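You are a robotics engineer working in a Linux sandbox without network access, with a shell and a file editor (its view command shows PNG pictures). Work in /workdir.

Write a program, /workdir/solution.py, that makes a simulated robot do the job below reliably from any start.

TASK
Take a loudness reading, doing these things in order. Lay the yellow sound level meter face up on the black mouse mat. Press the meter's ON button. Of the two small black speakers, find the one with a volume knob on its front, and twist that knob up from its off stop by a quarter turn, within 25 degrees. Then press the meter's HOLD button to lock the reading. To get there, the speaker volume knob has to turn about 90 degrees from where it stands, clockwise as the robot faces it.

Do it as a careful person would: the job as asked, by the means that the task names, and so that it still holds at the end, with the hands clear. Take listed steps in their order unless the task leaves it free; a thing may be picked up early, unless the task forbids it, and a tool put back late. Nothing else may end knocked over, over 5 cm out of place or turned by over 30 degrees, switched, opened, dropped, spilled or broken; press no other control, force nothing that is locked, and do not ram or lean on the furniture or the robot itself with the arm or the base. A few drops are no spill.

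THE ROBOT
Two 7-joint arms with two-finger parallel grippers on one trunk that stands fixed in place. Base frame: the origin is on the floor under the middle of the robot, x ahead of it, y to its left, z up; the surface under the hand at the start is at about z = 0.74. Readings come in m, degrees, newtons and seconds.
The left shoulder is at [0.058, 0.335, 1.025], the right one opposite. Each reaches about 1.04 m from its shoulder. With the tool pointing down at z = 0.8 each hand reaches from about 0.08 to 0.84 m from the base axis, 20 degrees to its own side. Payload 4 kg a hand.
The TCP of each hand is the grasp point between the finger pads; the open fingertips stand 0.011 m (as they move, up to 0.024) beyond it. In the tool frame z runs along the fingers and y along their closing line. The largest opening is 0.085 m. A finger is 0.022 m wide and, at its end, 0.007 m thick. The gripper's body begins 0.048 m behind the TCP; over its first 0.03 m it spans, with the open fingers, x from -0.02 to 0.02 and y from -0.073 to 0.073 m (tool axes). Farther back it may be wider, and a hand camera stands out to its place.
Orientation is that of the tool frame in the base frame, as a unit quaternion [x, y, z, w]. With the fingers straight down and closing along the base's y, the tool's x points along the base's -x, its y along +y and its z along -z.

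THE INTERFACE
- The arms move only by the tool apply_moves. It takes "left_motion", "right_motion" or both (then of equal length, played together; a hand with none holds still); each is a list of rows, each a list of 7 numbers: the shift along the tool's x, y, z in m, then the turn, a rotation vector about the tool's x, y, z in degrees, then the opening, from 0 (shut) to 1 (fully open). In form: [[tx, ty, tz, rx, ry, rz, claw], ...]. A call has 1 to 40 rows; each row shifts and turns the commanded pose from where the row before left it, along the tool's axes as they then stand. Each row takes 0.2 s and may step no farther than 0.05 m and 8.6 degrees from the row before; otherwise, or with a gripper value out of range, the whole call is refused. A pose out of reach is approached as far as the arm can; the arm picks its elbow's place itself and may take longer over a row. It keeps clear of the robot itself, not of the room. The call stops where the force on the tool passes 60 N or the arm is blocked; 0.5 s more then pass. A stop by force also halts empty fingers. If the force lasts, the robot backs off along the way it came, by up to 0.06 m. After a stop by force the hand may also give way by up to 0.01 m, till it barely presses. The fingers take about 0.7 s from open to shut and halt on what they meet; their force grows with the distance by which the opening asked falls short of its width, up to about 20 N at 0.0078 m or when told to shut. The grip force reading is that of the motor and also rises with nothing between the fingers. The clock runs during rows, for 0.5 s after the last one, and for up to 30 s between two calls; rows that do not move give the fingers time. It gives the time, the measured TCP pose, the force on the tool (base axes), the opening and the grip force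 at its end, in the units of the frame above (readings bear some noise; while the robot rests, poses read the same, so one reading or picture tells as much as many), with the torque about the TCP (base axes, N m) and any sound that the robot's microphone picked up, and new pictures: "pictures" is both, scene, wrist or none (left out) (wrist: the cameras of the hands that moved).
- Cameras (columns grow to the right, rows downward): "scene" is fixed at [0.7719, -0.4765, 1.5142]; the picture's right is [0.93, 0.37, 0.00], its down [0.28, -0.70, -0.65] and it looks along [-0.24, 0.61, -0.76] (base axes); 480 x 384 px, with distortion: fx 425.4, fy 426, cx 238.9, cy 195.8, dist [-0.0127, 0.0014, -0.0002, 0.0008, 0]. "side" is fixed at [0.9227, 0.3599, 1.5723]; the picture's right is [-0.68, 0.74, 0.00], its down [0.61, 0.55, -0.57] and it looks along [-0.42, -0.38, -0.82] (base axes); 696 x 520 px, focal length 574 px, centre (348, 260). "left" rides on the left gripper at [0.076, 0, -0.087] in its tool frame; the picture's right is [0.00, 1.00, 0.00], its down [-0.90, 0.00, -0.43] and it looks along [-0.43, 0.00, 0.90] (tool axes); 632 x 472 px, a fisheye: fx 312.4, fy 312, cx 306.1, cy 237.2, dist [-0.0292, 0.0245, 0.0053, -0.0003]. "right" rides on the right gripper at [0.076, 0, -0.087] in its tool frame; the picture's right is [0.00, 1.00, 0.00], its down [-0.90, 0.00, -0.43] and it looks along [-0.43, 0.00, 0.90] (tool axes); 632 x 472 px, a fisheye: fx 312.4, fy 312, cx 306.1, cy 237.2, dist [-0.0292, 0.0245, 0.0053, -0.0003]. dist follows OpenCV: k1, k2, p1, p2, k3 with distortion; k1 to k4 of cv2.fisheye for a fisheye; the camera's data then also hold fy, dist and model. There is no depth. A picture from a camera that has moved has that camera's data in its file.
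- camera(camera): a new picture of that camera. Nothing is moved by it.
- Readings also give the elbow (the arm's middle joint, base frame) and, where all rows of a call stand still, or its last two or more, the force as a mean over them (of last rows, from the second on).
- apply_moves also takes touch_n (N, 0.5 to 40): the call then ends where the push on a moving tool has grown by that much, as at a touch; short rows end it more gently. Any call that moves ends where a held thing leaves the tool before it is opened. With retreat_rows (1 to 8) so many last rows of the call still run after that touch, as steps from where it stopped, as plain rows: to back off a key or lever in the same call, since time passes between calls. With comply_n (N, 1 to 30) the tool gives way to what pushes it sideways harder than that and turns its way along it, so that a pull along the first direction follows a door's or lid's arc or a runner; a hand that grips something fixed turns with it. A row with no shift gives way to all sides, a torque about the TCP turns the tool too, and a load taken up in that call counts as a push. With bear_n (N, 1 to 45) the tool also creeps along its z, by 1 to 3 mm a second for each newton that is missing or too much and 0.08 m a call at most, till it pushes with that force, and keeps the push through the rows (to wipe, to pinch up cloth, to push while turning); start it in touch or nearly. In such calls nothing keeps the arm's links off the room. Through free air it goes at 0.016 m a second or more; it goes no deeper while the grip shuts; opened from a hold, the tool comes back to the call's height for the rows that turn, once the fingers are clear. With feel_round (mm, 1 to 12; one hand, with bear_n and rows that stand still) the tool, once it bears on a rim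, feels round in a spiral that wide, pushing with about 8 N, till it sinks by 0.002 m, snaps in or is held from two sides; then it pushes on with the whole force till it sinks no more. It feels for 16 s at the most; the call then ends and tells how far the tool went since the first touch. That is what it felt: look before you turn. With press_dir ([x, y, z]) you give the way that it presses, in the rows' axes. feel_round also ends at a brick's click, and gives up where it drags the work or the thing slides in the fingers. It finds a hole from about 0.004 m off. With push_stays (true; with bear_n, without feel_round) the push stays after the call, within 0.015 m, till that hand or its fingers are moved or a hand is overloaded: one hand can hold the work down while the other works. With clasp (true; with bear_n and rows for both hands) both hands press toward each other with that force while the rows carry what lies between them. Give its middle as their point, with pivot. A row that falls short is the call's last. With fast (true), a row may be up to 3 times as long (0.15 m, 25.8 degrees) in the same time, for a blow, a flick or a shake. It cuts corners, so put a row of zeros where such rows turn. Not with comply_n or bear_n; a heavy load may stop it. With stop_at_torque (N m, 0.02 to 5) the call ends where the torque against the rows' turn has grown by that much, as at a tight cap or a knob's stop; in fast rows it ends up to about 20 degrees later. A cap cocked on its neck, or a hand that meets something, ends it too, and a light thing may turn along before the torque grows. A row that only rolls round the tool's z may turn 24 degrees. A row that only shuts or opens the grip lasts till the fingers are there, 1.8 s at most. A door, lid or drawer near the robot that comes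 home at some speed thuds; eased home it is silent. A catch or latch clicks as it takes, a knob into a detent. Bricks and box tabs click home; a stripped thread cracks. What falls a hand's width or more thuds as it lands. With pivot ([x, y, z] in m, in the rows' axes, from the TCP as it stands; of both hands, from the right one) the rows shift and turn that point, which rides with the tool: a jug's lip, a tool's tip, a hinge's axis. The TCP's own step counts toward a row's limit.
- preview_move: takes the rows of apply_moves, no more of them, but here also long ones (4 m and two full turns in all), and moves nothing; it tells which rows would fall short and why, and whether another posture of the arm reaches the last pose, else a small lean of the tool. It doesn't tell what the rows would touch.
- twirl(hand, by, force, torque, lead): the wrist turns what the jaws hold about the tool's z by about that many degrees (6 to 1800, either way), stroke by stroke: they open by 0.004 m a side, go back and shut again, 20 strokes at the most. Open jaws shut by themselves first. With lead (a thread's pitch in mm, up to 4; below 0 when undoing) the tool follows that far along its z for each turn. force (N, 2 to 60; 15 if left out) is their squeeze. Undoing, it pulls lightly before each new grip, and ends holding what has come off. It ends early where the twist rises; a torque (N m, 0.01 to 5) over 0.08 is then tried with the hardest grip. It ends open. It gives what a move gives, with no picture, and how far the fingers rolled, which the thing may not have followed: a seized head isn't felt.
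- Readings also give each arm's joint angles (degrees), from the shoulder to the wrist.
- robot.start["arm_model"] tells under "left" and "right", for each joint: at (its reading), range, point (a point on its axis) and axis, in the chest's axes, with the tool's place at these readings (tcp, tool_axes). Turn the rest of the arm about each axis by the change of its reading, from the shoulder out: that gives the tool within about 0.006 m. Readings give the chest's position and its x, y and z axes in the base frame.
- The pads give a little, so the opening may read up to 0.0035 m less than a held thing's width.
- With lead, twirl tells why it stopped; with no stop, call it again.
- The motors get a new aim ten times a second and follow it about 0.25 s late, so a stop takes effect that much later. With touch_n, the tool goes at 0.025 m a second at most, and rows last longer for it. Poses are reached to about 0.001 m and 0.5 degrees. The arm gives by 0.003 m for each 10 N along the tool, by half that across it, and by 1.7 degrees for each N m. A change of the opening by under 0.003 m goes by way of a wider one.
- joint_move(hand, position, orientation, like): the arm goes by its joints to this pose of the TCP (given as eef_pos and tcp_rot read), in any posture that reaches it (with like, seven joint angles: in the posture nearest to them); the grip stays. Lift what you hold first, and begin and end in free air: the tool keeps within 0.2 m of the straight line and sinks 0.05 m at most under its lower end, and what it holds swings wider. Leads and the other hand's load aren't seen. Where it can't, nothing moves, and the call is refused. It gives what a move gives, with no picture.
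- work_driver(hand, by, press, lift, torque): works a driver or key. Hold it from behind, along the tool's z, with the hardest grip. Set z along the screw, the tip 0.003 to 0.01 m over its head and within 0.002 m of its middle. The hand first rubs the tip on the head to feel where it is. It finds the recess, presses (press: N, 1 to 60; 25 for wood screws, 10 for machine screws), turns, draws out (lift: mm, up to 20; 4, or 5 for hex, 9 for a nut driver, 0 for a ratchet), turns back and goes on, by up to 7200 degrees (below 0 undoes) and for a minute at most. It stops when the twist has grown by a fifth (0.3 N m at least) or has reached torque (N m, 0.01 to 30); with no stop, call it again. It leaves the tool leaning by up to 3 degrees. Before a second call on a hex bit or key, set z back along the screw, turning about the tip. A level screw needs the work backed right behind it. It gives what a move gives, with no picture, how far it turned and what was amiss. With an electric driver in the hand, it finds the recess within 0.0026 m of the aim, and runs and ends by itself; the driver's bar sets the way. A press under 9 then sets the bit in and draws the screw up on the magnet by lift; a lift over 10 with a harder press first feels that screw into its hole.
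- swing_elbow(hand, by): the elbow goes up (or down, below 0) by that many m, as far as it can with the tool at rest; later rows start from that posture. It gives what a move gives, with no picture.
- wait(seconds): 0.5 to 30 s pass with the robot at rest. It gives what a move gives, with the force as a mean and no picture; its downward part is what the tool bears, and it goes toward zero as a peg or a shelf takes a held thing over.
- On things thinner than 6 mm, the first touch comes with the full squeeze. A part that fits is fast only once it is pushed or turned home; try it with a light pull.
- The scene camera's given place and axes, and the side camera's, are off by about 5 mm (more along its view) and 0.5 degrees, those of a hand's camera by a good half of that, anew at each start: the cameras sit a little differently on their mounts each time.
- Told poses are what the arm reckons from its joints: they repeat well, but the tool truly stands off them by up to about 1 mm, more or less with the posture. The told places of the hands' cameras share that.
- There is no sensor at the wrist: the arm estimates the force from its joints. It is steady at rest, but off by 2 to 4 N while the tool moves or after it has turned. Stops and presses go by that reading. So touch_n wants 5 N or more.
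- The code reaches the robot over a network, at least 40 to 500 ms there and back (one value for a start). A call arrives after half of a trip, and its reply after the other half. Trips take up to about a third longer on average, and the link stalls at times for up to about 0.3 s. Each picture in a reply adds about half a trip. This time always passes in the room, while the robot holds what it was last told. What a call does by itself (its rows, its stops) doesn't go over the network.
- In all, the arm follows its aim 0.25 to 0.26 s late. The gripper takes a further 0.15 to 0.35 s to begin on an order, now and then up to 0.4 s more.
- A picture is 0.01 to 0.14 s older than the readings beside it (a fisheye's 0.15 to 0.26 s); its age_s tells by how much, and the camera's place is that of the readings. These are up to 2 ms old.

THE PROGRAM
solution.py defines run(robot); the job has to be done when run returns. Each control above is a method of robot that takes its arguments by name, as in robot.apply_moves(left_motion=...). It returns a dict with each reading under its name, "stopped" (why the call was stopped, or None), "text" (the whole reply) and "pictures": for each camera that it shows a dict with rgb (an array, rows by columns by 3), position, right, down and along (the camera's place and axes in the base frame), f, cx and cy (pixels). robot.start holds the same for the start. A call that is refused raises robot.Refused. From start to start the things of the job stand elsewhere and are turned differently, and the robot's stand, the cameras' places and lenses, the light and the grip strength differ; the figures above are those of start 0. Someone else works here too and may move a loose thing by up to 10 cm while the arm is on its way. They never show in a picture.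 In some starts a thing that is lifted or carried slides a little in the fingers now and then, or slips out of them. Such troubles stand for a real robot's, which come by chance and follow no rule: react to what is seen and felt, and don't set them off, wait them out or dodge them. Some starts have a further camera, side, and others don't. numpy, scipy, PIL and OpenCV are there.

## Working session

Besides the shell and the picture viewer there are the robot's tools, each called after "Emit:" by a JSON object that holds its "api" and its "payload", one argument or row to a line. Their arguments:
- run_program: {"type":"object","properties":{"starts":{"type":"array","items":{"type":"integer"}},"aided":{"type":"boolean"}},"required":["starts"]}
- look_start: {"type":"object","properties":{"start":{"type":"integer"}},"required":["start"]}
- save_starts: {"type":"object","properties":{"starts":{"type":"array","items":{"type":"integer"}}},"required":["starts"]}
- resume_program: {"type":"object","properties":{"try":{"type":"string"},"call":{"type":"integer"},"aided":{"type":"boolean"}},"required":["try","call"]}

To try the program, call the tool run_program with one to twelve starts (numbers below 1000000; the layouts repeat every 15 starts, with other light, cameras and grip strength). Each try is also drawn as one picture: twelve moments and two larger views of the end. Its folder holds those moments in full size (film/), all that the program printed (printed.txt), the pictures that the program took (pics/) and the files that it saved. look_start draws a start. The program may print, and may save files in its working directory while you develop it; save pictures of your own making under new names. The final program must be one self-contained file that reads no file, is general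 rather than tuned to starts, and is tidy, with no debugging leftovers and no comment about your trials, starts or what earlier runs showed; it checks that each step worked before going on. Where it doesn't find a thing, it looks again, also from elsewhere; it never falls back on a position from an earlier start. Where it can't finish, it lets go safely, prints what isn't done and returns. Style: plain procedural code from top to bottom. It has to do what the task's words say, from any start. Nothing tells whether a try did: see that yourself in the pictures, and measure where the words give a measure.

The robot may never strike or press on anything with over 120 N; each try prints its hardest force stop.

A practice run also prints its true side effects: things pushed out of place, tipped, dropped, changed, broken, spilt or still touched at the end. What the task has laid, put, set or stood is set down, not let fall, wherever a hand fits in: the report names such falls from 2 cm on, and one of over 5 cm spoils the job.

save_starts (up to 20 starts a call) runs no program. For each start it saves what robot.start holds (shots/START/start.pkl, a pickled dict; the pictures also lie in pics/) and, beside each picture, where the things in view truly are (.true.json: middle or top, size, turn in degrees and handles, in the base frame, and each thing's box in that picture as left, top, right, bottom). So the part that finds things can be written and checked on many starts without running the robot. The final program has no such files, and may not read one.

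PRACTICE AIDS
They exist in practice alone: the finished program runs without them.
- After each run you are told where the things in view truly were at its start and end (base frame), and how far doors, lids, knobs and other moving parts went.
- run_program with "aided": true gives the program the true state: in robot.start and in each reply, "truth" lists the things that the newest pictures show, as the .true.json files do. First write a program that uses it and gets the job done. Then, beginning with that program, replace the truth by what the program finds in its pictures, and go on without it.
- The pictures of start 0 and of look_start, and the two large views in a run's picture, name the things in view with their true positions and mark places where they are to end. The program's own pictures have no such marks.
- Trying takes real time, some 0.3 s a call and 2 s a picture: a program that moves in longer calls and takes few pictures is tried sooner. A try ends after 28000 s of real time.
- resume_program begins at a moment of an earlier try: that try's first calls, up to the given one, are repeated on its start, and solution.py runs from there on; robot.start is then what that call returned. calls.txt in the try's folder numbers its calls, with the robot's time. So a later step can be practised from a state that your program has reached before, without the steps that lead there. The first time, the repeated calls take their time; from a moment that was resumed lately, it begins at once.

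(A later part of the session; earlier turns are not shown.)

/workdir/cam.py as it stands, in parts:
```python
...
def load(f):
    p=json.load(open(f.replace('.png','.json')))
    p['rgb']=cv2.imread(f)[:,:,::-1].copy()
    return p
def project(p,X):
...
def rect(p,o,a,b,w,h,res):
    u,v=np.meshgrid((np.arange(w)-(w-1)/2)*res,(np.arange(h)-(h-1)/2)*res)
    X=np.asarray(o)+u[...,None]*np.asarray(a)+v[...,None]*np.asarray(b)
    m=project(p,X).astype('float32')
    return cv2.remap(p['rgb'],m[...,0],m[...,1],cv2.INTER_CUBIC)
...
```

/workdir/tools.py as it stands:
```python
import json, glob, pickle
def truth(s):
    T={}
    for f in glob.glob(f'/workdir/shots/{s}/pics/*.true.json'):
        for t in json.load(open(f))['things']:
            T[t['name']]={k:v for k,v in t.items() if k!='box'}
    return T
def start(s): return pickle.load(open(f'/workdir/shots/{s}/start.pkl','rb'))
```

View /workdir/v/a.jpg

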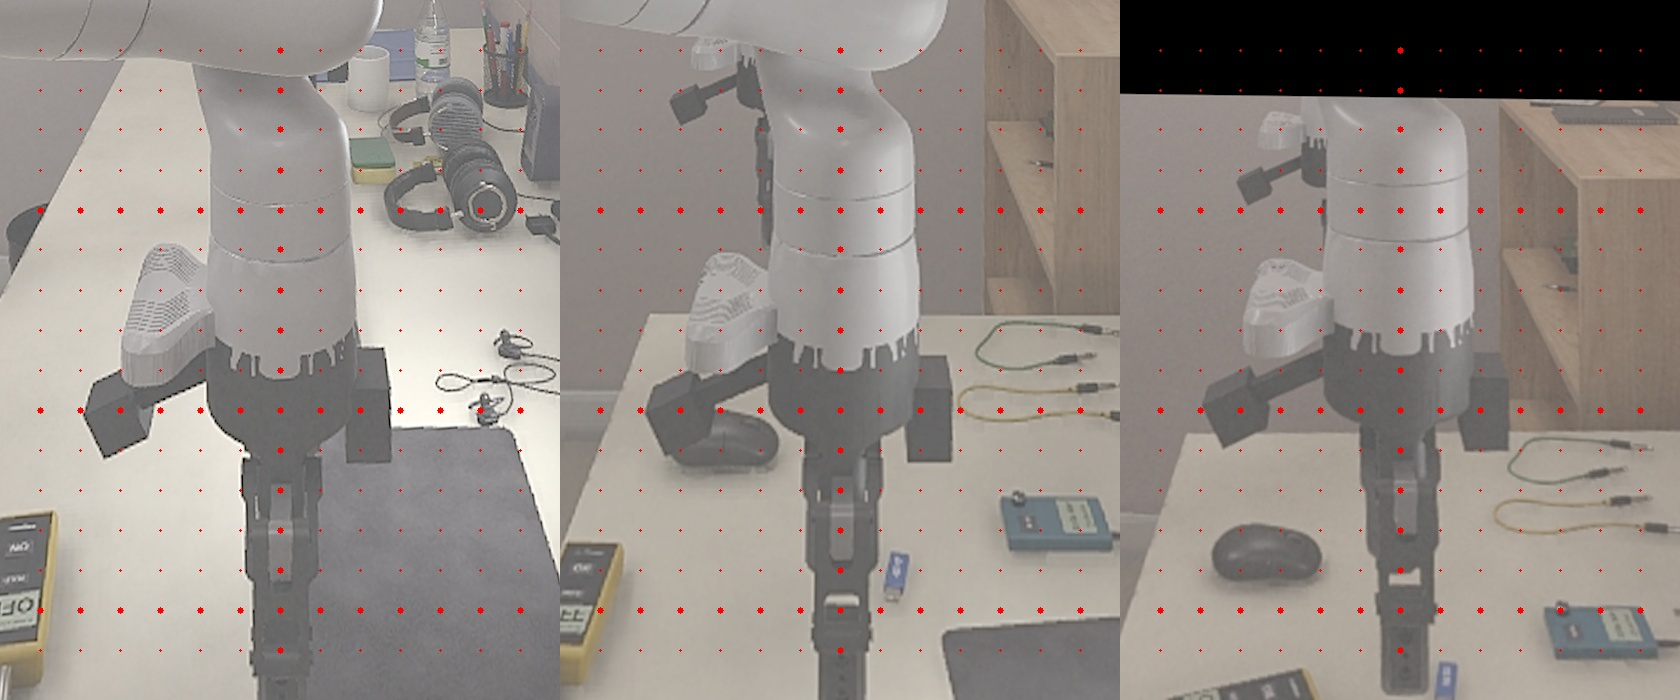

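View /workdir/v/b.jpg

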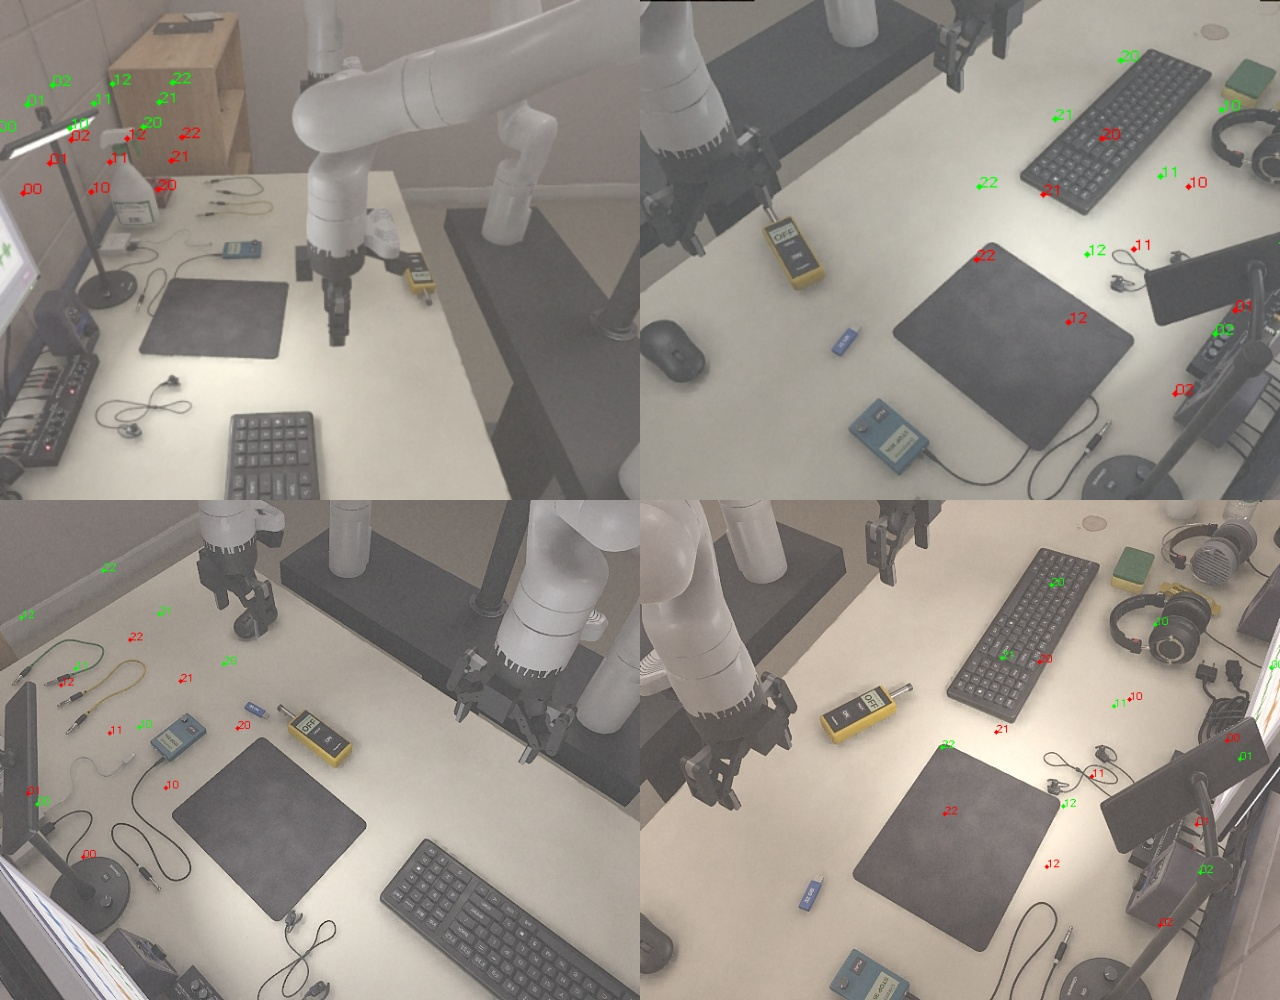

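```bash
cd /workdir; cat > fingerfit.py <<'E'
from cam import *; from tools import *
from scipy.spatial.transform import Rotation as Rot
from scipy.optimize import minimize
from scipy.ndimage import map_coordinates, gaussian_filter
np.set_printoptions(precision=4,suppress=True,linewidth=150)
NOM=dict(position=np.array([0.0763,0,-0.0866]),right=np.array([0,1.,0]),down=np.array([-0.9026,0,-0.4305]),along=np.array([-0.4305,0,0.9026]))
# polyline for y>0 finger
P=np.array([[0.011,0.0497,-0.002],[0.011,0.0497,0.008],[0.011,0.0425,0.008],[0.0055,0.0425,0.0103],[0,0.0425,0.011],[-0.0055,0.0425,0.0103],[-0.011,0.0425,0.008],[-0.011,0.0425,-0.015]])
def pts(P):
    X=[];T=[];I=[]
    for i,(a,b) in enumerate(zip(P[:-1],P[1:])):
        n=max(3,int(np.linalg.norm(b-a)/0.001))
        for t in np.linspace(0.15,0.85,n): X.append(a+t*(b-a));T.append((b-a)/np.linalg.norm(b-a));I.append(i)
    X=np.array(X);T=np.array(T);m=[1,-1,1]
    return np.r_[X,X*m],np.r_[T,-T*m],np.r_[I,I]
def prof(p,g,X,T,offs):
    u=project(p,X);t=project(p,X+T*1e-4)-u;t/=np.linalg.norm(t,axis=1,keepdims=True);n=np.c_[-t[:,1],t[:,0]]
    q=u[None]+np.asarray(offs)[:,None,None]*n[None]
    return map_coordinates(g,[q[...,1],q[...,0]],order=1)
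def fit(p,g,X,T):
    def c(d):
        a=prof(p,g,X-d*1e-3,T,[-1,1]); return -np.mean(np.sqrt(np.abs(a[1]-a[0])+2)*np.tanh((a[1]-a[0])/4))
    G=[np.array([x,y,z]) for x in np.arange(-8,8.1,1) for y in np.arange(-6,6.1,1) for z in (-4,0,4)]
    d0=min(G,key=c); r=minimize(c,d0,method='Nelder-Mead',options=dict(initial_simplex=d0+np.r_[np.zeros((1,3)),np.eye(3)],xatol=0.01,fatol=1e-4))
    return r.x,-r.fun
if __name__=='__main__':
    X,T,I=pts(P); D=[];PR=[];R=[]
    for s in range(35):
        S=start(s)
        for h in ['left','right']:
            p=dict(S['pictures'][h]);p.update(NOM); g=gaussian_filter(p['rgb'].mean(2),0.8)
            d,sc=fit(p,g,X,T); D.append([s,h=='left',*d,sc])
            q=dict(p);q['position']=NOM['position']+d*1e-3
            R.append(rect(q,[0,0,0.011],[0,1,0],[-1,0,0],1400,500,0.0001).mean(2))
    D=np.array(D);print(D.round(1)[:16]);ok=D[:,5]>np.percentile(D[:,5],25);print(D[ok].mean(0),D[ok].std(0),np.sort(D[:,5]).round(1))
    m=np.percentile(np.array(R)[ok],75,axis=0); m=cv2.cvtColor(m.astype('uint8'),cv2.COLOR_GRAY2BGR)
    for x in X:
        d=x-NOM['position'];y=NOM['position']+d*(0.011-NOM['position'][2])/d[2]
        cv2.circle(m,(int(699.5+y[1]/1e-4),int(249.5-y[0]/1e-4)),1,(0,0,255),-1)
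    cv2.imwrite('v/a.jpg',m)
E
python3 fingerfit.py
```

```text
[[ 0.   1.  -2.   0.4  2.2  6.5]
 [ 0.   0.   0.8  0.7 -4.3  4.6]
 [ 1.   1.  -0.3  0.4  0.3  4.1]
 [ 1.   0.   0.8  3.   3.3  6.2]
 [ 2.   1.   1.2 -0.7 -3.4  7.1]
 [ 2.   0.   2.1 -1.2 -0.5  4.9]
 [ 3.   1.   1.9 -1.   0.4  4.8]
 [ 3.   0.  -1.   2.1  2.   5.6]
 [ 4.   1.   0.7 -0.1 -4.1  9. ]
 [ 4.   0.  -3.3  2.8 -2.2  6.4]
 [ 5.   1.   1.8 -0.1  0.2  6. ]
 [ 5.   0.  -2.   2.1  1.6  5.1]
 [ 6.   1.   2.5  0.8 -7.5  5.9]
 [ 6.   0.  -1.  -1.  -4.4  5. ]
 [ 7.   1.  -0.6 -0.6  4.6  4.4]
 [ 7.   0.  -0.7  2.8 -3.3  4.2]]
[16.      0.5192  0.3266  0.4514 -1.1902  5.8691] [10.1071  0.4996  2.002   1.6996  2.7219  1.1038] [3.6 3.6 3.6 3.6 3.8 4.  4.1 4.2 4.2 4.3 4.3 4.4 4.4 4.4 4.5 4.5 4.5 4.5 4.6 4.6 4.6 4.7 4.8 4.8 4.8 4.9 5.  5.  5.  5.  5.  5.  5.  5.  5.1 5.1 5.1
 5.2 5.3 5.3 5.4 5.4 5.5 5.5 5.5 5.5 5.6 5.8 5.9 5.9 6.  6.  6.2 6.2 6.3 6.4 6.4 6.4 6.5 6.5 6.6 6.9 6.9 7.1 7.3 7.9 8.  8.1 9.  9.1]
```

View /workdir/v/a.jpg

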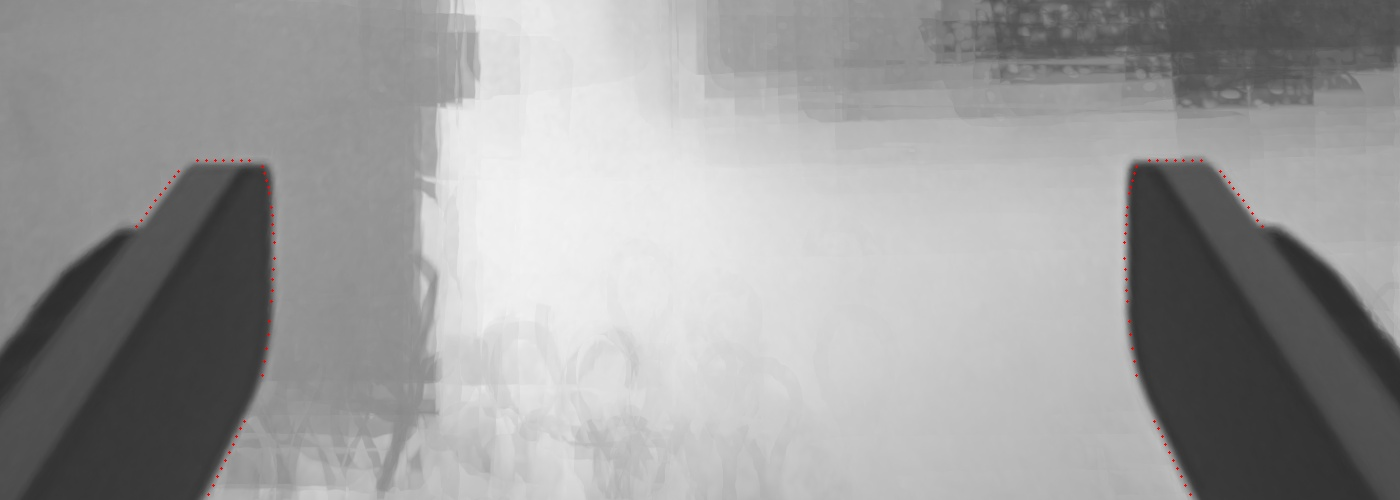

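```bash
cd /workdir; cat > ff2.py <<'E'
from fingerfit import *
import fingerfit, pickle
from scipy.optimize import least_squares
def mk(v):
    return np.array([[0.011,v[0],-0.002],[0.011,v[1],v[2]],[0.011,v[3],v[2]],[0.0055,v[4],0.0103],[0,v[4],0.011],[-0.0055,v[4],0.0103],[-0.011,v[4],v[5]],[-0.011,v[6],-0.015]])
v=np.array([0.0497,0.0497,0.008,0.0425,0.0425,0.008,0.0425])
G=[]
for s in range(35):
    S=start(s)
    for h in ['left','right']:
        p=dict(S['pictures'][h]);p.update(NOM); G.append((p,gaussian_filter(p['rgb'].mean(2),0.8)))
X,T,I=pts(mk(v)); D=np.array([fit(p,g,X,T)[0] for p,g in G])
def score(p,g,X,T,d):
    a=prof(p,g,X-d*1e-3,T,[-1,1]); return np.mean(np.sqrt(np.abs(a[1]-a[0])+2)*np.tanh((a[1]-a[0])/4))
for it in range(4):
    D-=D.mean(0)*(it<3)
    f=lambda w:(lambda X,T,I:-np.mean([score(p,g,X,T,d) for (p,g),d in zip(G,D)]))(*pts(mk(v+w*1e-3)))
    r=minimize(f,np.zeros(7),method='Powell',options=dict(xtol=0.02,ftol=1e-4)); v=v+r.x*1e-3
    X,T,I=pts(mk(v))
    D=np.array([minimize(lambda d:-score(p,g,X,T,d),d0,method='Nelder-Mead',options=dict(initial_simplex=d0+np.r_[np.zeros((1,3)),np.eye(3)*0.5],xatol=0.01,fatol=1e-4)).x for (p,g),d0 in zip(G,D)])
    print(v*1000,r.fun,D.mean(0),D.std(0))
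pickle.dump(D,open('D.pkl','wb')); print(D[8],D[12])
E
python3 ff2.py; python3 -c "
from cam import *; from tools import *; import pickle
from scipy.spatial.transform import Rotation as Rot
D=pickle.load(open('D.pkl','rb'))
out=[]
for n in ['004','005']:
    p=load(f'runs/002_start4/pics/{n}_left.png'); p['position']=np.array(p['position'])+np.diag([-1,1,-1.])@D[8]*1e-3
    y=np.radians(-160); a=np.array([-np.sin(y),np.cos(y),0]); b=np.array([np.cos(y),np.sin(y),0])
    i=rect(p,[0.339,-0.076,0.768],a,b,1500,500,0.000125); i=(255*(i/255.)**0.7).astype('uint8')
    for u in range(-9,10):
        for v in range(-3,4): cv2.circle(i,(750+u*80,250+v*80),3 if u==0 or v==0 else 1,(255,0,0),-1)
    out.append(i[:,:,::-1])
cv2.imwrite('v/a.jpg',np.vstack(out))
"
```

```text
[50.5631 48.4416  7.7718 40.7966 42.2124  9.9927 42.8354] -4.658476826633634 [-0.0502  0.5863 -0.0553] [2.0325 1.8403 3.2919]
[50.5649 48.4412  7.7719 40.8104 42.1865  9.9916 42.8628] -4.6204538520033855 [-0.0603  0.5864 -0.0214] [2.0331 1.8379 3.2921]
[50.5649 48.4412  7.7719 40.817  42.1852  9.991  42.8592] -4.623998409409844 [-0.0659  0.5875 -0.0137] [2.0312 1.8353 3.2914]
[50.5666 48.3557  7.7525 40.8178 42.1883  9.991  42.8589] -5.769936992086527 [-0.0719  0.5886 -0.0257] [2.0292 1.8344 3.2933]
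[ 0.2815 -0.0667 -3.0662] [ 2.2715  0.707  -6.5669]
```

View /workdir/v/a.jpg

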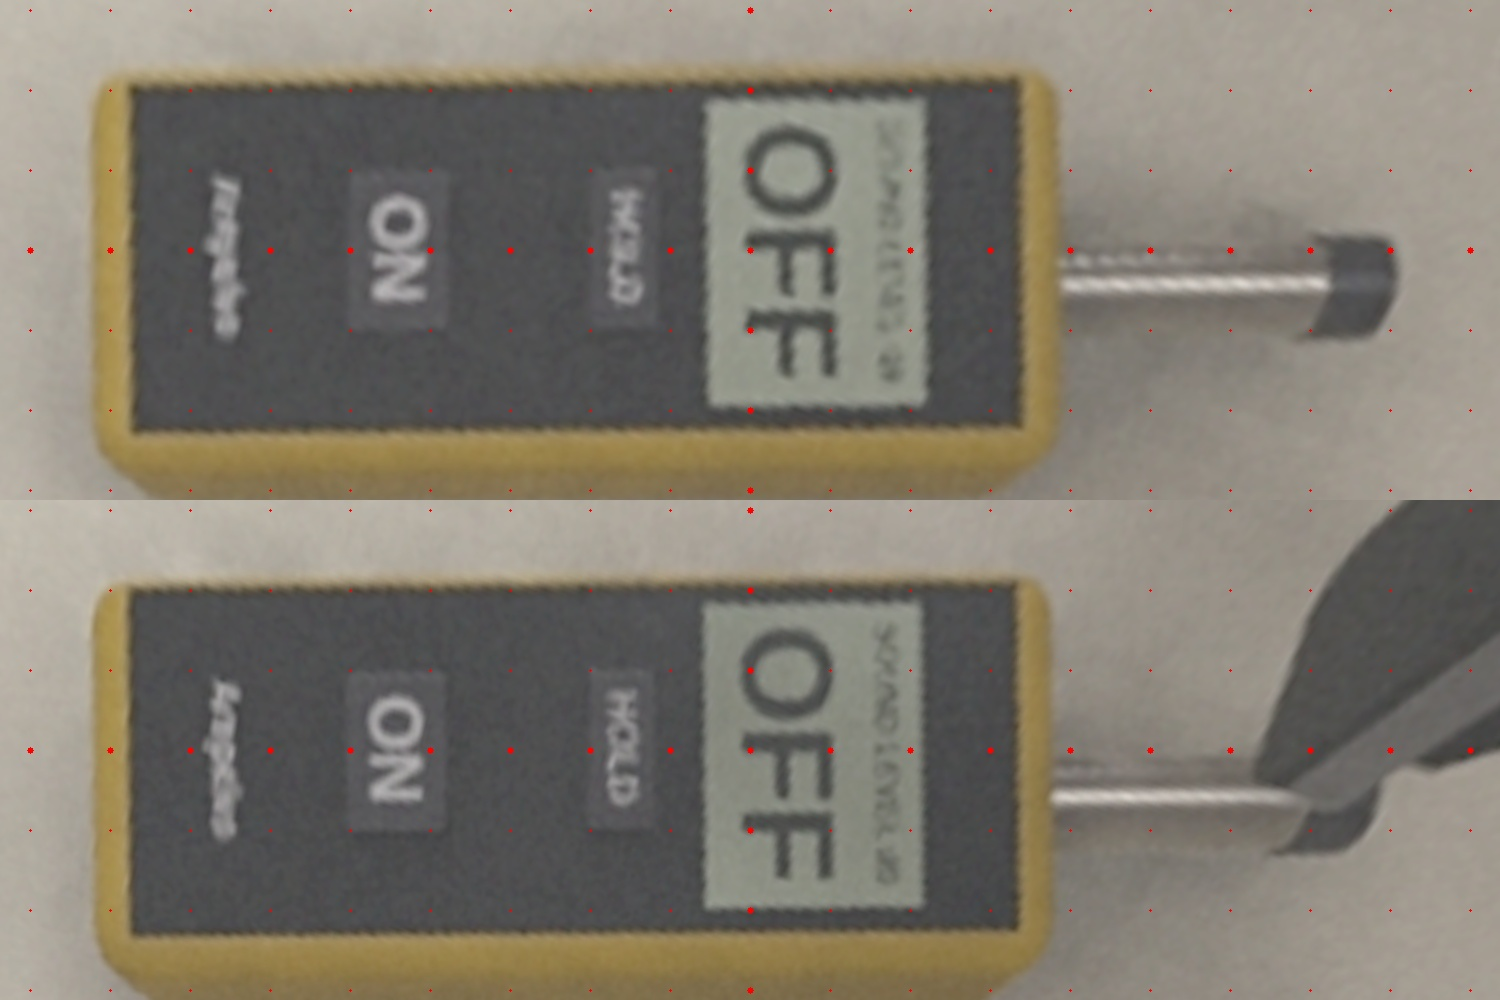

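```bash
cd /workdir; mkdir -p parts; cat > parts/a_head.py <<'E'
"""Take a loudness reading: meter onto the mat, ON, speaker knob a quarter turn up, HOLD.

Lengths are in metres and angles in degrees. A pose is a position and a rotation matrix whose
columns are the thing's axes in the base frame.
"""
import cv2
import numpy as np
from scipy.ndimage import map_coordinates
from scipy.optimize import minimize
from scipy.spatial.transform import Rotation

UP = np.array([0.0, 0.0, 1.0])
DESK_Z = 0.74
SIDE = {"left": 1, "right": -1}
OTHER = {"left": "right", "right": "left"}

# The arm and its gripper.
SHOULDER = np.array([0.058, 0.335, 1.025])
WRIST_TO_TCP = 0.31
WRIST_REACH = 0.715
FULL_OPENING = 0.085
SHUT_TIP = 0.024
# Outline of one open fingertip as the hand camera sees it, in the tool frame.
FINGER_OUTLINE = np.array([
    [0.011, 0.0506, -0.002], [0.011, 0.0484, 0.0078], [0.011, 0.0408, 0.0078],
    [0.0055, 0.0422, 0.0103], [0.0, 0.0422, 0.011], [-0.0055, 0.0422, 0.0103],
    [-0.011, 0.0422, 0.010], [-0.011, 0.0429, -0.015]])

# The mat: its frame lies in its middle, x along the long side.
MAT_HALF = np.array([0.134, 0.1115])
MAT_THICKNESS = 0.003

# The meter: its frame lies in the middle of its face, x toward the microphone.
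METER_WIDTH = 0.052
METER_HEIGHT = 0.028
METER_ENDS = (-0.060, 0.110)
DISPLAY_X = 0.0302
BUTTON_X = {"ON": -0.022, "HOLD": 0.006}
BUTTON_HEIGHT = 0.002

E
cat > parts/b_vision.py <<'E'

# ---------------------------------------------------------------- geometry and pictures

def turn(axis, degrees):
    """Rotation matrix about the axis 'x', 'y' or 'z'."""
    return Rotation.from_euler(axis, degrees, degrees=True).as_matrix()


def wrap(degrees, span=360.0):
    """The same angle, brought as near to zero as steps of span allow."""
    return (degrees + span / 2) % span - span / 2


def heading(rotation):
    """Direction of a frame's x axis as seen from above."""
    return np.degrees(np.arctan2(rotation[1, 0], rotation[0, 0]))


def grid(half_x, half_y, step):
    """Points of a frame's xy plane, laid out like a picture with x to the right and y up."""
    columns, rows = round(half_x / step), round(half_y / step)
    x, y = np.meshgrid(np.arange(-columns, columns + 1), np.arange(rows, -rows - 1, -1))
    return np.stack([x * step, y * step, np.zeros(x.shape)], -1)


def inside(points, half_x, half_y, x=0.0, y=0.0):
    """How far points lie inside a rectangle (below zero: outside)."""
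    return np.minimum(half_x - abs(points[..., 0] - x), half_y - abs(points[..., 1] - y))


def project(picture, points):
    """Pixel column and row of base-frame points, and whether they lie in the field of view."""
    rays = points - np.asarray(picture["position"])
    x, y, z = (rays @ np.asarray(picture[axis]) for axis in ("right", "down", "along"))
    k = picture.get("dist", np.zeros(5))
    radius = np.hypot(x, y) + 1e-12
    angle = np.arctan2(radius, z)
    if picture.get("model") == "fisheye":
        a = angle ** 2
        scale = angle * (1 + a * (k[0] + a * (k[1] + a * (k[2] + a * k[3])))) / radius
        u, v = x * scale, y * scale
    else:
        x, y = x / np.maximum(z, 1e-3), y / np.maximum(z, 1e-3)
        a = x * x + y * y
        scale = 1 + a * (k[0] + a * (k[1] + a * k[4]))
        u = x * scale + 2 * k[2] * x * y + k[3] * (a + 2 * x * x)
        v = y * scale + 2 * k[3] * x * y + k[2] * (a + 2 * y * y)
    u = u * picture["f"] + picture["cx"]
    v = v * picture.get("fy", picture["f"]) + picture["cy"]
    rows, columns = picture["rgb"].shape[:2]
    return u, v, (angle < 1.06) & (u > 1) & (u < columns - 2) & (v > 1) & (v < rows - 2)


def visible(picture, points):
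    """Whether points lie in the field of view and not behind the camera's own gripper."""
    seen = project(picture, points)[2]
    if "tool" not in picture:
        return seen
    position, rotation = picture["tool"]
    eye = (picture["position"] - position) @ rotation
    rays = (points - position) @ rotation - eye
    tip = fingertip(picture["width"]) + 0.003
    for flank in (0.014, -0.012):
        share = (flank - eye[0]) / np.minimum(rays[..., 0], -1e-9)
        y, z = abs(eye[1] + share * rays[..., 1]), eye[2] + share * rays[..., 2]
        gap = picture["width"] / 2
        finger = (z < tip) & (y > gap - 0.003) & (y < gap + 0.017)
        body = (z < tip - 0.036) & (y < 0.08)
        seen &= ~((share < 1) & (finger | body))
    return seen


def fingertip(width):
    """How far the fingertips stand beyond the TCP at this opening."""
    return SHUT_TIP - 0.013 * (width / FULL_OPENING) ** 3


def colours(picture, points):
    """The picture's colours at base-frame points."""
    u, v, _ = project(picture, points)
    return np.stack([map_coordinates(picture["smooth"][..., c], [v, u], order=1, mode="nearest")
                     for c in range(3)], -1)


def correlation(a, b):
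    """Likeness of two lists of colours, from -1 to 1, whatever their brightness and cast."""
    if len(a) < 20:
        return 0.0
    a, b = a - a.mean(0), b - b.mean(0)
    return float((a * b).sum() / np.sqrt((a * a).sum() * (b * b).sum() + 1e-9))


def climb(score, start, steps):
    """The values near start at which score is highest, and that score."""
    steps = np.asarray(steps, float)
    simplex = np.vstack([np.zeros(len(steps)), np.eye(len(steps))])
    best = minimize(lambda x: -score(start + x * steps), simplex[0], method="Nelder-Mead",
                    options={"initial_simplex": simplex, "xatol": 0.02, "fatol": 1e-4})
    return start + best.x * steps, -best.fun


def fit_drawing(pictures, drawing, pose_of, start, steps):
    """Fit a drawing (points and their colours) to pictures; pose_of turns values into a pose."""
    points, paint = drawing
    position, rotation = pose_of(start)
    seen = [visible(picture, position + points @ rotation.T) for picture in pictures]

    def score(values):
        position, rotation = pose_of(values)
        placed = position + points @ rotation.T
        return np.mean([correlation(colours(picture, placed[mask]), paint[mask])
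                        for picture, mask in zip(pictures, seen)])

    values, likeness = climb(score, np.asarray(start, float), steps)
    return pose_of(values), likeness if min(mask.mean() for mask in seen) > 0.55 else 0.0


def desk_grid(z, step):
    """Points over the whole part of the desk that the arms can work on."""
    return grid(0.44, 0.55, step) + [0.58, 0.0, z]


def best_placing(evidence, points, template, yaws):
    """Slide and turn a template over maps of the desk; gives the best score, place and yaw."""
    middle = (template.shape[0] - 1) / 2
    best = (-np.inf, None, None)
    for yaw in yaws:
        turned = cv2.warpAffine(template, cv2.getRotationMatrix2D((middle, middle), float(yaw), 1),
                                template.shape[1::-1])
        scores = cv2.filter2D(evidence, -1, turned, borderType=cv2.BORDER_CONSTANT)
        at = np.unravel_index(scores.argmax(), scores.shape)
        if scores[at] > best[0]:
            best = (float(scores[at]), points[at], float(yaw))
    return best


# ---------------------------------------------------------------- the hand camera's true place

def finger_edges():
    """Points on the outlines of both open fingertips, and points a little farther along them."""
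    points, onward = [], []
    for a, b in zip(FINGER_OUTLINE[:-1], FINGER_OUTLINE[1:]):
        for share in np.linspace(0.15, 0.85, max(3, int(np.linalg.norm(b - a) / 0.001))):
            points.append(a + share * (b - a))
            onward.append(a + (share + 0.01) * (b - a))
    points, onward = np.array(points), np.array(onward)
    mirror = [1, -1, 1]
    return np.vstack([points, onward * mirror]), np.vstack([onward, points * mirror])


def find_mount(picture):
    """Where the camera sits in the tool frame, told by the open fingertips in its picture.

    Also gives the share of their outline that stands out against a light background.
    """
    position, rotation = picture["tool"]
    grey = picture["smooth"].mean(2)
    points, onward = (position + edge @ rotation.T for edge in finger_edges())
    along = np.subtract(project(picture, onward)[:2], project(picture, points)[:2])
    du, dv = np.array([-along[1], along[0]]) / np.hypot(*along)

    def contrast(shift):
        u, v, _ = project(picture, points - rotation @ shift)
        return (map_coordinates(grey, [v + dv, u + du], order=1)
                - map_coordinates(grey, [v - dv, u - du], order=1))

    def score(shift):
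        step = contrast(shift)
        return np.mean(np.sqrt(abs(step) + 2) * np.tanh(step / 4))

    shifts = np.mgrid[-8:9, -8:9, -8:9:4].reshape(3, -1).T * 0.001
    shift, _ = climb(score, max(shifts, key=score), [0.001] * 3)
    return (picture["position"] - position) @ rotation + shift, np.mean(contrast(shift) > 15)


# ---------------------------------------------------------------- finding the mat and the meter

def find_mat(pictures):
    """Pose of the mat's top: a dark rectangle of its size on the light desk. None if unseen."""
    step = 0.004
    points = desk_grid(DESK_Z + MAT_THICKNESS, step)
    dark = np.zeros(points.shape[:2], np.float32)
    weight = np.zeros_like(dark)
    for picture in pictures:
        seen = visible(picture, points)
        if seen.sum() > 2000:
            grey = colours(picture, points).mean(2)
            trust = seen / np.sum((points - picture["position"]) ** 2, 2)
            dark += trust * np.clip((0.6 - grey / np.percentile(grey[seen], 75)) / 0.1, -1, 1)
            weight += trust
    depth = inside(grid(0.2, 0.2, step), *MAT_HALF)
    core, rim, surround = depth > 0.016, abs(depth - 0.008) < 0.008, abs(depth + 0.008) < 0.008
    template = 0.2 * core / core.sum() + 0.4 * rim / rim.sum() - 0.4 * surround / surround.sum()
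    score, position, yaw = best_placing(dark / (weight + 1e-6), points, template.astype(np.float32),
                                        np.arange(0, 180, 2))
    DBG["mat"] = score
    return (position, turn("z", yaw)) if score > 0.6 else None


def meter_drawing():
    """The meter's face: a yellow rim, a black panel and the light display."""
    points = grid(0.058, 0.024, 0.001).reshape(-1, 3)
    paint = np.tile([150.0, 120.0, 45.0], (len(points), 1))
    for depth, colour in ((inside(points, 0.0556, 0.0216), [45, 45, 45]),
                          (inside(points, 0.0137, 0.0192, DISPLAY_X), [130, 140, 115])):
        paint += np.clip(0.5 + depth / 0.0015, 0, 1)[:, None] * (colour - paint)
    lettering = ((inside(points, 0.0105, 0.017, DISPLAY_X) > 0)
                 | (inside(points, 0.029, 0.012, -0.018) > 0))
    return points[~lettering], paint[~lettering]


def lying(values):
    """Pose of a thing that lies level, from x, y, z and yaw."""
    return values[:3], turn("z", values[3])


def find_meter(picture):
    """Pose of the meter's face in one picture and how well it fits, or (None, 0)."""
    step, face_z = 0.003, DESK_Z + METER_HEIGHT + MAT_THICKNESS / 2
    points = desk_grid(face_z, step)
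    red, green, blue = np.moveaxis(colours(picture, points), -1, 0)
    yellowness = (np.minimum(red, green) - blue) / (red + green + blue + 30)
    yellow = np.clip((yellowness - 0.09) / 0.08, 0, 1) * visible(picture, points)
    depth = inside(grid(0.09, 0.09, step), 0.058, 0.024)
    rim, rest = abs(depth) < 0.004, (depth > 0.006) | (abs(depth + 0.022) < 0.004)
    template = (rim / rim.sum() - rest / rest.sum()).astype(np.float32)
    best = (None, 0.0)
    for _ in range(2):
        score, position, yaw = best_placing(yellow.astype(np.float32), points, template,
                                            np.arange(0, 180, 5))
        if score < 0.12:
            break
        for way in (yaw, yaw + 180):
            fit = fit_drawing([picture], meter_drawing(), lambda v: lying([*v[:2], face_z, v[2]]),
                              [*position[:2], way], [0.003, 0.003, 3])
            best = max(best, fit, key=lambda found: found[1])
        if best[1] > 0.8:
            break
        yellow[np.linalg.norm(points - position, axis=2) < 0.05] = 0
    return best
E
sed -i 's/return values\[:3\], turn("z", values\[3\])/return np.array(values[:3]), turn("z", values[3])/' parts/b_vision.py
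cat > t1.py <<'E'
import time,sys
DBG={}
exec(open('parts/a_head.py').read()+open('parts/b_vision.py').read())
from tools import *
np.set_printoptions(precision=1,suppress=True,linewidth=170)
def prep(S,c):
    p=dict(S['pictures'][c]); p['smooth']=cv2.GaussianBlur(p['rgb'].astype(np.float32),(0,0),0.8)
    if c in SIDE: p['tool']=(np.array(S[c+'_eef_pos']),Rotation.from_quat(S[c+'_tcp_rot']).as_matrix()); p['width']=S[c+'_gripper_width']
    return p
for s in range(35):
    S=start(s);T=truth(s); P={c:prep(S,c) for c in ['scene','side','left','right']}
    m=T['sound level meter']; y=m['yaw']+90; c0=np.array(m['centre'])-turn('z',y)[:,0]*0.022
    o=f'{s:2d}'; t=time.time()
    for c in P:
        pose,q=find_meter(P[c])
        o+=f' |{q:.2f} '+('-'*9 if pose is None else f'{np.linalg.norm((pose[0]-c0)[:2])*1e3:4.0f} {wrap(heading(pose[1])-y):4.0f}')
    t1=time.time()
    for cs in (['scene'],['scene','left','right']):
        r=find_mat([P[c] for c in cs]); mt=T['mouse mat']
        o+=f" || {DBG['mat']:.2f} "+('none' if r is None else f"{np.linalg.norm((r[0]-mt['centre'])[:2])*1e3:3.0f} {wrap(heading(r[1])-mt['yaw'],180):3.0f}")
    print(o,f'{t1-t:.1f} {time.time()-t1:.1f}')
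E
python3 t1.py
```

```text
 0 |0.86    6    0 |0.91    7    0 |0.89    3   -0 |0.87    3    0 || 0.89   6   0 || 0.85   2   0 4.5 2.9
 1 |0.64   25   -1 |0.74    2    1 |0.00 --------- |0.94    2    0 || 0.80  23   1 || 0.68  11  -5 5.8 2.8
 2 |0.76   12    0 |0.75   17    0 |0.89    1   -0 |0.89    1    0 || 0.89  14   0 || 0.79   4   0 6.2 2.9
 3 |0.87    5   -0 |0.89   11   -1 |0.92    1   -1 |0.92    3   -1 || 0.86   6   0 || 0.78   2   0 4.1 2.9
 4 |0.80   19    1 |0.90    6    1 |0.00 --------- |0.94    5    0 || 0.83  16   0 || 0.79   5   0 4.7 2.9
 5 |0.75    7    0 |0.85    3   -0 |0.86    1    1 |0.93    3    0 || 0.92   7   0 || 0.90   7   0 6.1 2.9
 6 |0.74   18    0 |0.63   13    0 |0.90    5    0 |0.89    4   -0 || 0.78  16   0 || 0.68   4   0 6.8 2.9
 7 |0.29   53  -89 |0.91    5    0 |0.88    8    0 |0.94    5   -0 || 0.88  12   1 || 0.76   8   1 4.9 2.8
 8 |0.76   17   -1 |0.89    2    0 |0.84    4    0 |0.96    2   -0 || 0.75  12  -1 || 0.70   4   1 5.1 2.8
 9 |0.72    8    0 |0.90    4   -0 |0.84    2   -0 |0.84    3    0 || 0.87   5   0 || 0.86   5   0 5.0 2.8
10 |0.78   11    0 |0.88    5   -0 |0.92    4    0 |0.94    7    0 || 0.82  14   0 || 0.78   6   0 5.1 2.8
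11 |0.84    1   -0 |0.89    6   -0 |0.92    1    0 |0.92    5   -1 || 0.70   3   0 || 0.83   6   0 3.9 2.8
12 |0.80    5    1 |0.89    1    0 |0.89    4    1 |0.87    5    1 || 0.90   6   0 || 0.87   4   0 4.0 2.8
13 |0.81   11    1 |0.88    7    1 |0.91    3    1 |0.89    4    0 || 0.86  15   0 || 0.76   5   0 4.0 2.8
14 |0.75    3   -0 |0.79    4    0 |0.00 --------- |0.86    2    0 || 0.90   3   0 || 0.88   4   0 6.0 2.9
15 |0.81   11    1 |0.89    6    0 |0.90    5    0 |0.89    1    0 || 0.91  11   0 || 0.89   5   0 4.2 2.8
16 |0.69   25    0 |0.86    2    0 |0.00 --------- |0.96    4    0 || 0.81  23   1 || 0.68  11  -5 5.6 2.7
17 |0.75    6    0 |0.86    1    0 |0.91    5   -0 |0.84    9    1 || 0.78   9   0 || 0.72   8   0 4.6 2.7
18 |0.73   14   -1 |0.85   10   -1 |0.87    2   -1 |0.89    5   -0 || 0.84  14   0 || 0.74   4   0 5.0 2.8
19 |0.00 --------- |0.88   13    1 |0.21   77  138 |0.95    7    0 || 0.84  21   0 || 0.88   6   0 4.6 2.7
20 |0.90    5   -1 |0.91    9    1 |0.84    5    1 |0.90    2    0 || 0.65   8  -2 || 0.69   1  -2 4.0 2.7
21 |0.77   24   -0 |0.85   10    0 |0.53   34   92 |0.91    2   -0 || 0.88  19   0 || 0.77   5   0 5.8 2.8
22 |0.80   10   -0 |0.82    4   -0 |0.88    7   -0 |0.94    3   -0 || 0.83   6   1 || 0.81   3   1 3.9 2.7
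23 |0.78   10    0 |0.90    1    0 |0.87    3   -0 |0.86    5    0 || 0.84   8  -1 || 0.82   8  -1 4.7 2.7
24 |0.84    7    0 |0.87    2    0 |0.90    3    0 |0.89    0    0 || 0.88   8   0 || 0.82   3   0 3.9 2.7
25 |0.35    3  178 |0.91    2    0 |0.24   59  142 |0.00 --------- || 0.83  27   0 || 0.75   8   0 6.5 2.8
26 |0.79    6   -1 |0.90   11   -0 |0.91    5   -0 |0.91    4   -1 || 0.91   3   0 || 0.88   1   0 4.7 2.8
27 |0.83   19    0 |0.91    6    0 |0.88    5   -0 |0.87    3    1 || 0.92  19   0 || 0.72  19   0 3.9 2.8
28 |0.75    5    0 |0.88    9    0 |0.91    1    0 |0.84   10    0 || 0.78   8   0 || 0.76   8   0 4.7 2.7
29 |0.22   42   93 |0.95    7    0 |0.00 --------- |0.92    1    0 || 0.89  18   0 || 0.73   6   0 5.5 2.7
30 |0.85    6    0 |0.87   11   -0 |0.86    1    0 |0.89    2    0 || 0.89   6   0 || 0.88   2   0 4.0 2.7
31 |0.80   10    1 |0.83    7    0 |0.93    6    0 |0.00 --------- || 0.74  11   1 || 0.75   9  -1 4.5 2.7
32 |0.79   20    1 |0.89   10    0 |0.91    3    0 |0.84    4    0 || 0.79  20   0 || 0.67   8  -2 5.0 2.7
33 |0.80    4   -0 |0.92    9   -0 |0.93    4   -1 |0.90    1   -1 || 0.77   4   0 || 0.83   4   0 4.0 2.7
34 |0.00 --------- |0.85   10    0 |0.91    3    0 |0.91    9    0 || 0.76  14   0 || 0.80   5   0 3.8 2.9
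```

```bash
cd /workdir; cat > parts/c_motion.py <<'E'

# ---------------------------------------------------------------- moving and looking

def attitude(yaw, lean):
    """Tool pointing down, turned by yaw, its tail leaning away from the camera's side by lean."""
    return turn("z", yaw) @ turn("y", lean) @ np.diag([-1.0, 1.0, -1.0])


def tool_pose(rig, hand):
    """The hand's pose as last read."""
    now = rig["reading"]
    return np.array(now[hand + "_eef_pos"]), Rotation.from_quat(now[hand + "_tcp_rot"]).as_matrix()


def width(rig, hand):
    """The hand's opening as last read."""
    return rig["reading"][hand + "_gripper_width"]


def difference(pose, other):
    """Distance and angle between two poses."""
    return (np.linalg.norm(pose[0] - other[0]),
            np.degrees(Rotation.from_matrix(pose[1].T @ other[1]).magnitude()))


def stretch(hand, pose):
    """How far the wrist has to be from the shoulder for this tool pose."""
    return np.linalg.norm(pose[0] - WRIST_TO_TCP * pose[1][:, 2] - SHOULDER * [1, SIDE[hand], 1])


def line(start, goal, step=0.03, turn_step=7.0):
    """Evenly spaced poses from start (left out) to goal."""
    distance, angle = difference(start, goal)
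    count = max(1, int(np.ceil(max(distance / step, angle / turn_step))))
    twist = Rotation.from_matrix(start[1].T @ goal[1]).as_rotvec()
    return [(start[0] + (goal[0] - start[0]) * share,
             start[1] @ Rotation.from_rotvec(twist * share).as_matrix())
            for share in np.arange(1, count + 1) / count]


def follow(rig, hand, poses, opening, **options):
    """Lead the hand through poses at this opening; gives why it stopped early, or None."""
    rows = []
    for before, after in zip([tool_pose(rig, hand)] + poses, poses):
        shift = before[1].T @ (after[0] - before[0])
        twist = Rotation.from_matrix(before[1].T @ after[1]).as_rotvec(degrees=True)
        rows.append([*shift.tolist(), *twist.tolist(), min(1.0, opening / FULL_OPENING)])
    for first in range(0, len(rows), 40):
        motion = {hand + "_motion": rows[first:first + 40]}
        rig["reading"] = rig["robot"].apply_moves(**motion, **options)
        trace(rig, hand, poses[-1])
        if rig["reading"]["stopped"]:
            break
    return rig["reading"]["stopped"]


def glide(rig, hand, goal, opening, step=0.03, **options):
    """Move straight to a pose and settle there; tells whether the hand arrived undisturbed."""
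    stopped = follow(rig, hand, line(tool_pose(rig, hand), goal, step) + [goal], opening, **options)
    distance, angle = difference(tool_pose(rig, hand), goal)
    return not stopped and distance < 0.005 and angle < 3


def set_opening(rig, hand, opening):
    """Open or shut the fingers with the hand at rest."""
    follow(rig, hand, [tool_pose(rig, hand)] * 3, opening)


def swing(rig, hand, goal, like):
    """Go by the joints to a pose in free air, in the posture nearest to like."""
    rig["reading"] = rig["robot"].joint_move(
        hand=hand, position=goal[0].tolist(),
        orientation=Rotation.from_matrix(goal[1]).as_quat().tolist(), like=like)
    trace(rig, hand, goal)


def prepare(rig, camera, picture):
    """A picture ready for measuring; a hand camera's place is corrected by its fingertips."""
    picture = dict(picture, smooth=cv2.GaussianBlur(picture["rgb"].astype(np.float32), (0, 0), 0.8))
    if camera in SIDE:
        position, rotation = picture["tool"] = tool_pose(rig, camera)
        picture["width"] = width(rig, camera)
        mount, clearness = rig["mounts"].get(camera, (None, 0.5))
        if clearness < 0.99 and picture["width"] > FULL_OPENING - 0.001:
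            found = find_mount(picture)
            print("   mount", camera, (found[0] * 1000).round(1), found[1])
            if found[1] > clearness:
                mount, clearness = rig["mounts"][camera] = found
        if mount is not None:
            picture["position"] = position + rotation @ mount
    return picture


def look(rig, camera):
    """A new picture from this camera."""
    reply = rig["robot"].camera(camera=camera)
    rig["truth"] = reply.get("truth")
    return prepare(rig, camera, reply["pictures"][camera])


def trace(rig, hand, goal):
    r = rig["reading"]
    extra = [l for l in r["text"].split("\n") if not l.startswith(("left_", "right_", "clock", "chest"))]
    d = difference(tool_pose(rig, hand), goal)
    print(f"   t={r['clock']} {hand[0]} {r[hand+'_eef_pos']} off {d[0]*1e3:.1f}mm {d[1]:.1f} w={r[hand+'_gripper_width']} g={r[hand+'_gripper_force']} F={r[hand+'_force']} q={np.round(r[hand+'_joint angles']).astype(int).tolist()}", extra or "")
E
cat > parts/x_try.py <<'E'
DBG={}
def run(robot):
    rig={"robot":robot,"reading":robot.start,"mounts":{}}
    T={t['name']:t for t in robot.start['truth']}
    pics=[prepare(rig,c,p) for c,p in robot.start['pictures'].items()]
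    mat=find_mat(pics)
    meter,q=max((find_meter(p) for p in pics),key=lambda f:f[1])
    print(mat,meter,q)
    h='left'
    glide(rig,'right',(np.array([0.32,-0.48,1.02]),attitude(-45,0)),0.085)
    yaw=wrap(heading(meter[1])-115,180)+115
    R=attitude(yaw,20)
    p0,R0=tool_pose(rig,h)
    glide(rig,h,((p0+meter[0]+0.15*UP)/2,attitude(yaw/2,10)),0.085)
    glide(rig,h,(meter[0]+0.10*UP+0.03*R[:,0],R),0.085)
    print(robot.camera(camera=h).keys())
    meter,q=find_meter(look(rig,h)); print(meter[0],heading(meter[1]),q)
    yaw=wrap(heading(meter[1])-yaw,180)+yaw
    R=attitude(yaw,20)
    g=np.array([*meter[0][:2],DESK_Z+0.028])
    glide(rig,h,(g+0.04*UP,R),0.085)
    look(rig,h)
    glide(rig,h,(g,R),0.085,step=0.005,touch_n=10)
    set_opening(rig,h,0)
    look(rig,h)
    glide(rig,h,(g+0.03*UP,R),0,step=0.01)
    look(rig,h)
    t=np.array([mat[0][0]-0.04,mat[0][1],g[2]+0.003]); R=attitude(90,20)
    glide(rig,h,(t+0.027*UP,R),0,step=0.02)
    look(rig,h); look(rig,'scene')
    glide(rig,h,(t-0.006*UP,R),0,step=0.002,touch_n=7)
    set_opening(rig,h,0.085)
    glide(rig,h,(t+0.08*UP,R),0.085)
    R=attitude(180,20)
    glide(rig,h,(np.array([mat[0][0]-0.16,mat[0][1],0.98]),R),0.085)
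    p=look(rig,h); m2=find_mat([p]); print(m2 and m2[0],DBG)
    def press(name,F):
        glide(rig,h,(np.array([t[0]-0.03,t[1],0.85]),R),0.085)
        meter,q=find_meter(look(rig,h)); print(meter[0],heading(meter[1]),q)
        b=meter[0]+meter[1][:,0]*BUTTON_X[name]; b[2]=DESK_Z+0.003+0.028+0.002+0.024
        glide(rig,h,(b+0.012*UP,R),0)
        set_opening(rig,h,0)
        look(rig,h)
        poses=line(tool_pose(rig,h),(b-0.008*UP,R),0.0012)
        follow(rig,h,poses+[(b-0.003*UP,R),(b+0.007*UP,R)],0,touch_n=F,retreat_rows=2)
        glide(rig,h,(np.array([t[0]-0.03,t[1],0.85]),R),0)
        set_opening(rig,h,0.085)
        look(rig,h)
    press('ON',8)
    k=np.array(T['speaker volume knob']['centre'])
    glide(rig,h,(np.array([0.55,0.1,0.98]),R),0.085)
    swing(rig,h,(np.array([0.62,0.05,0.96]),attitude(180,65)),[20,50,0,110,-40,-50,20])
    look(rig,h)
    for d,lean,dz,dy in [(0.15,65,0.02,0.0),(0.1,70,0.01,0.06),(0.1,70,0.01,-0.04),(0.10,50,0.0,0),(0.06,55,0.0,0),(0.06,70,0.0,0.04),(0.06,70,0.0,-0.03),(0.05,70,0.0,0)]:
        Rk=attitude(180,lean)
        glide(rig,h,(k-Rk[:,2]*d+[0,dy,dz],Rk),0.085)
        look(rig,h)
    ax=turn('y',8.6)[:,0]
    def at(roll,back):
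        Q=Rotation.from_rotvec(ax*np.radians(roll)).as_matrix(); Rr=Q@attitude(180,70)
        return k+ax*(0.002-back)-Rr[:,2]*0.024,Rr
    for i in range(2):
        glide(rig,h,at(-30,0.025),0.036)
        look(rig,h)
        glide(rig,h,at(-30,0),0.036,step=0.003,touch_n=6)
        look(rig,h)
        set_opening(rig,h,0)
        look(rig,h)
        follow(rig,h,[at(a,0) for a in np.linspace(-30,15,10)[1:]],0)
        print(rig['reading'][h+'_wrist_torque'])
        look(rig,h); look(rig,'side')
        set_opening(rig,h,0.036)
        glide(rig,h,at(15,0.025),0.036,step=0.005)
        look(rig,h)
        print([(x['name'],x.get('now'),x['centre']) for x in rig['truth'] if 'speaker' in x['name']])
    glide(rig,h,at(0,0.03),0.036); look(rig,h)
    glide(rig,h,(np.array([0.66,0.05,0.96]),attitude(180,65)),0.036)
    swing(rig,h,(np.array([0.6,0.05,0.96]),R),[20,40,0,80,0,50,-30])
    press('HOLD',8)
    robot.wait(seconds=5); look(rig,h)
E
cat parts/a_head.py parts/b_vision.py parts/c_motion.py parts/x_try.py > solution.py
```

```text
(no output)
```

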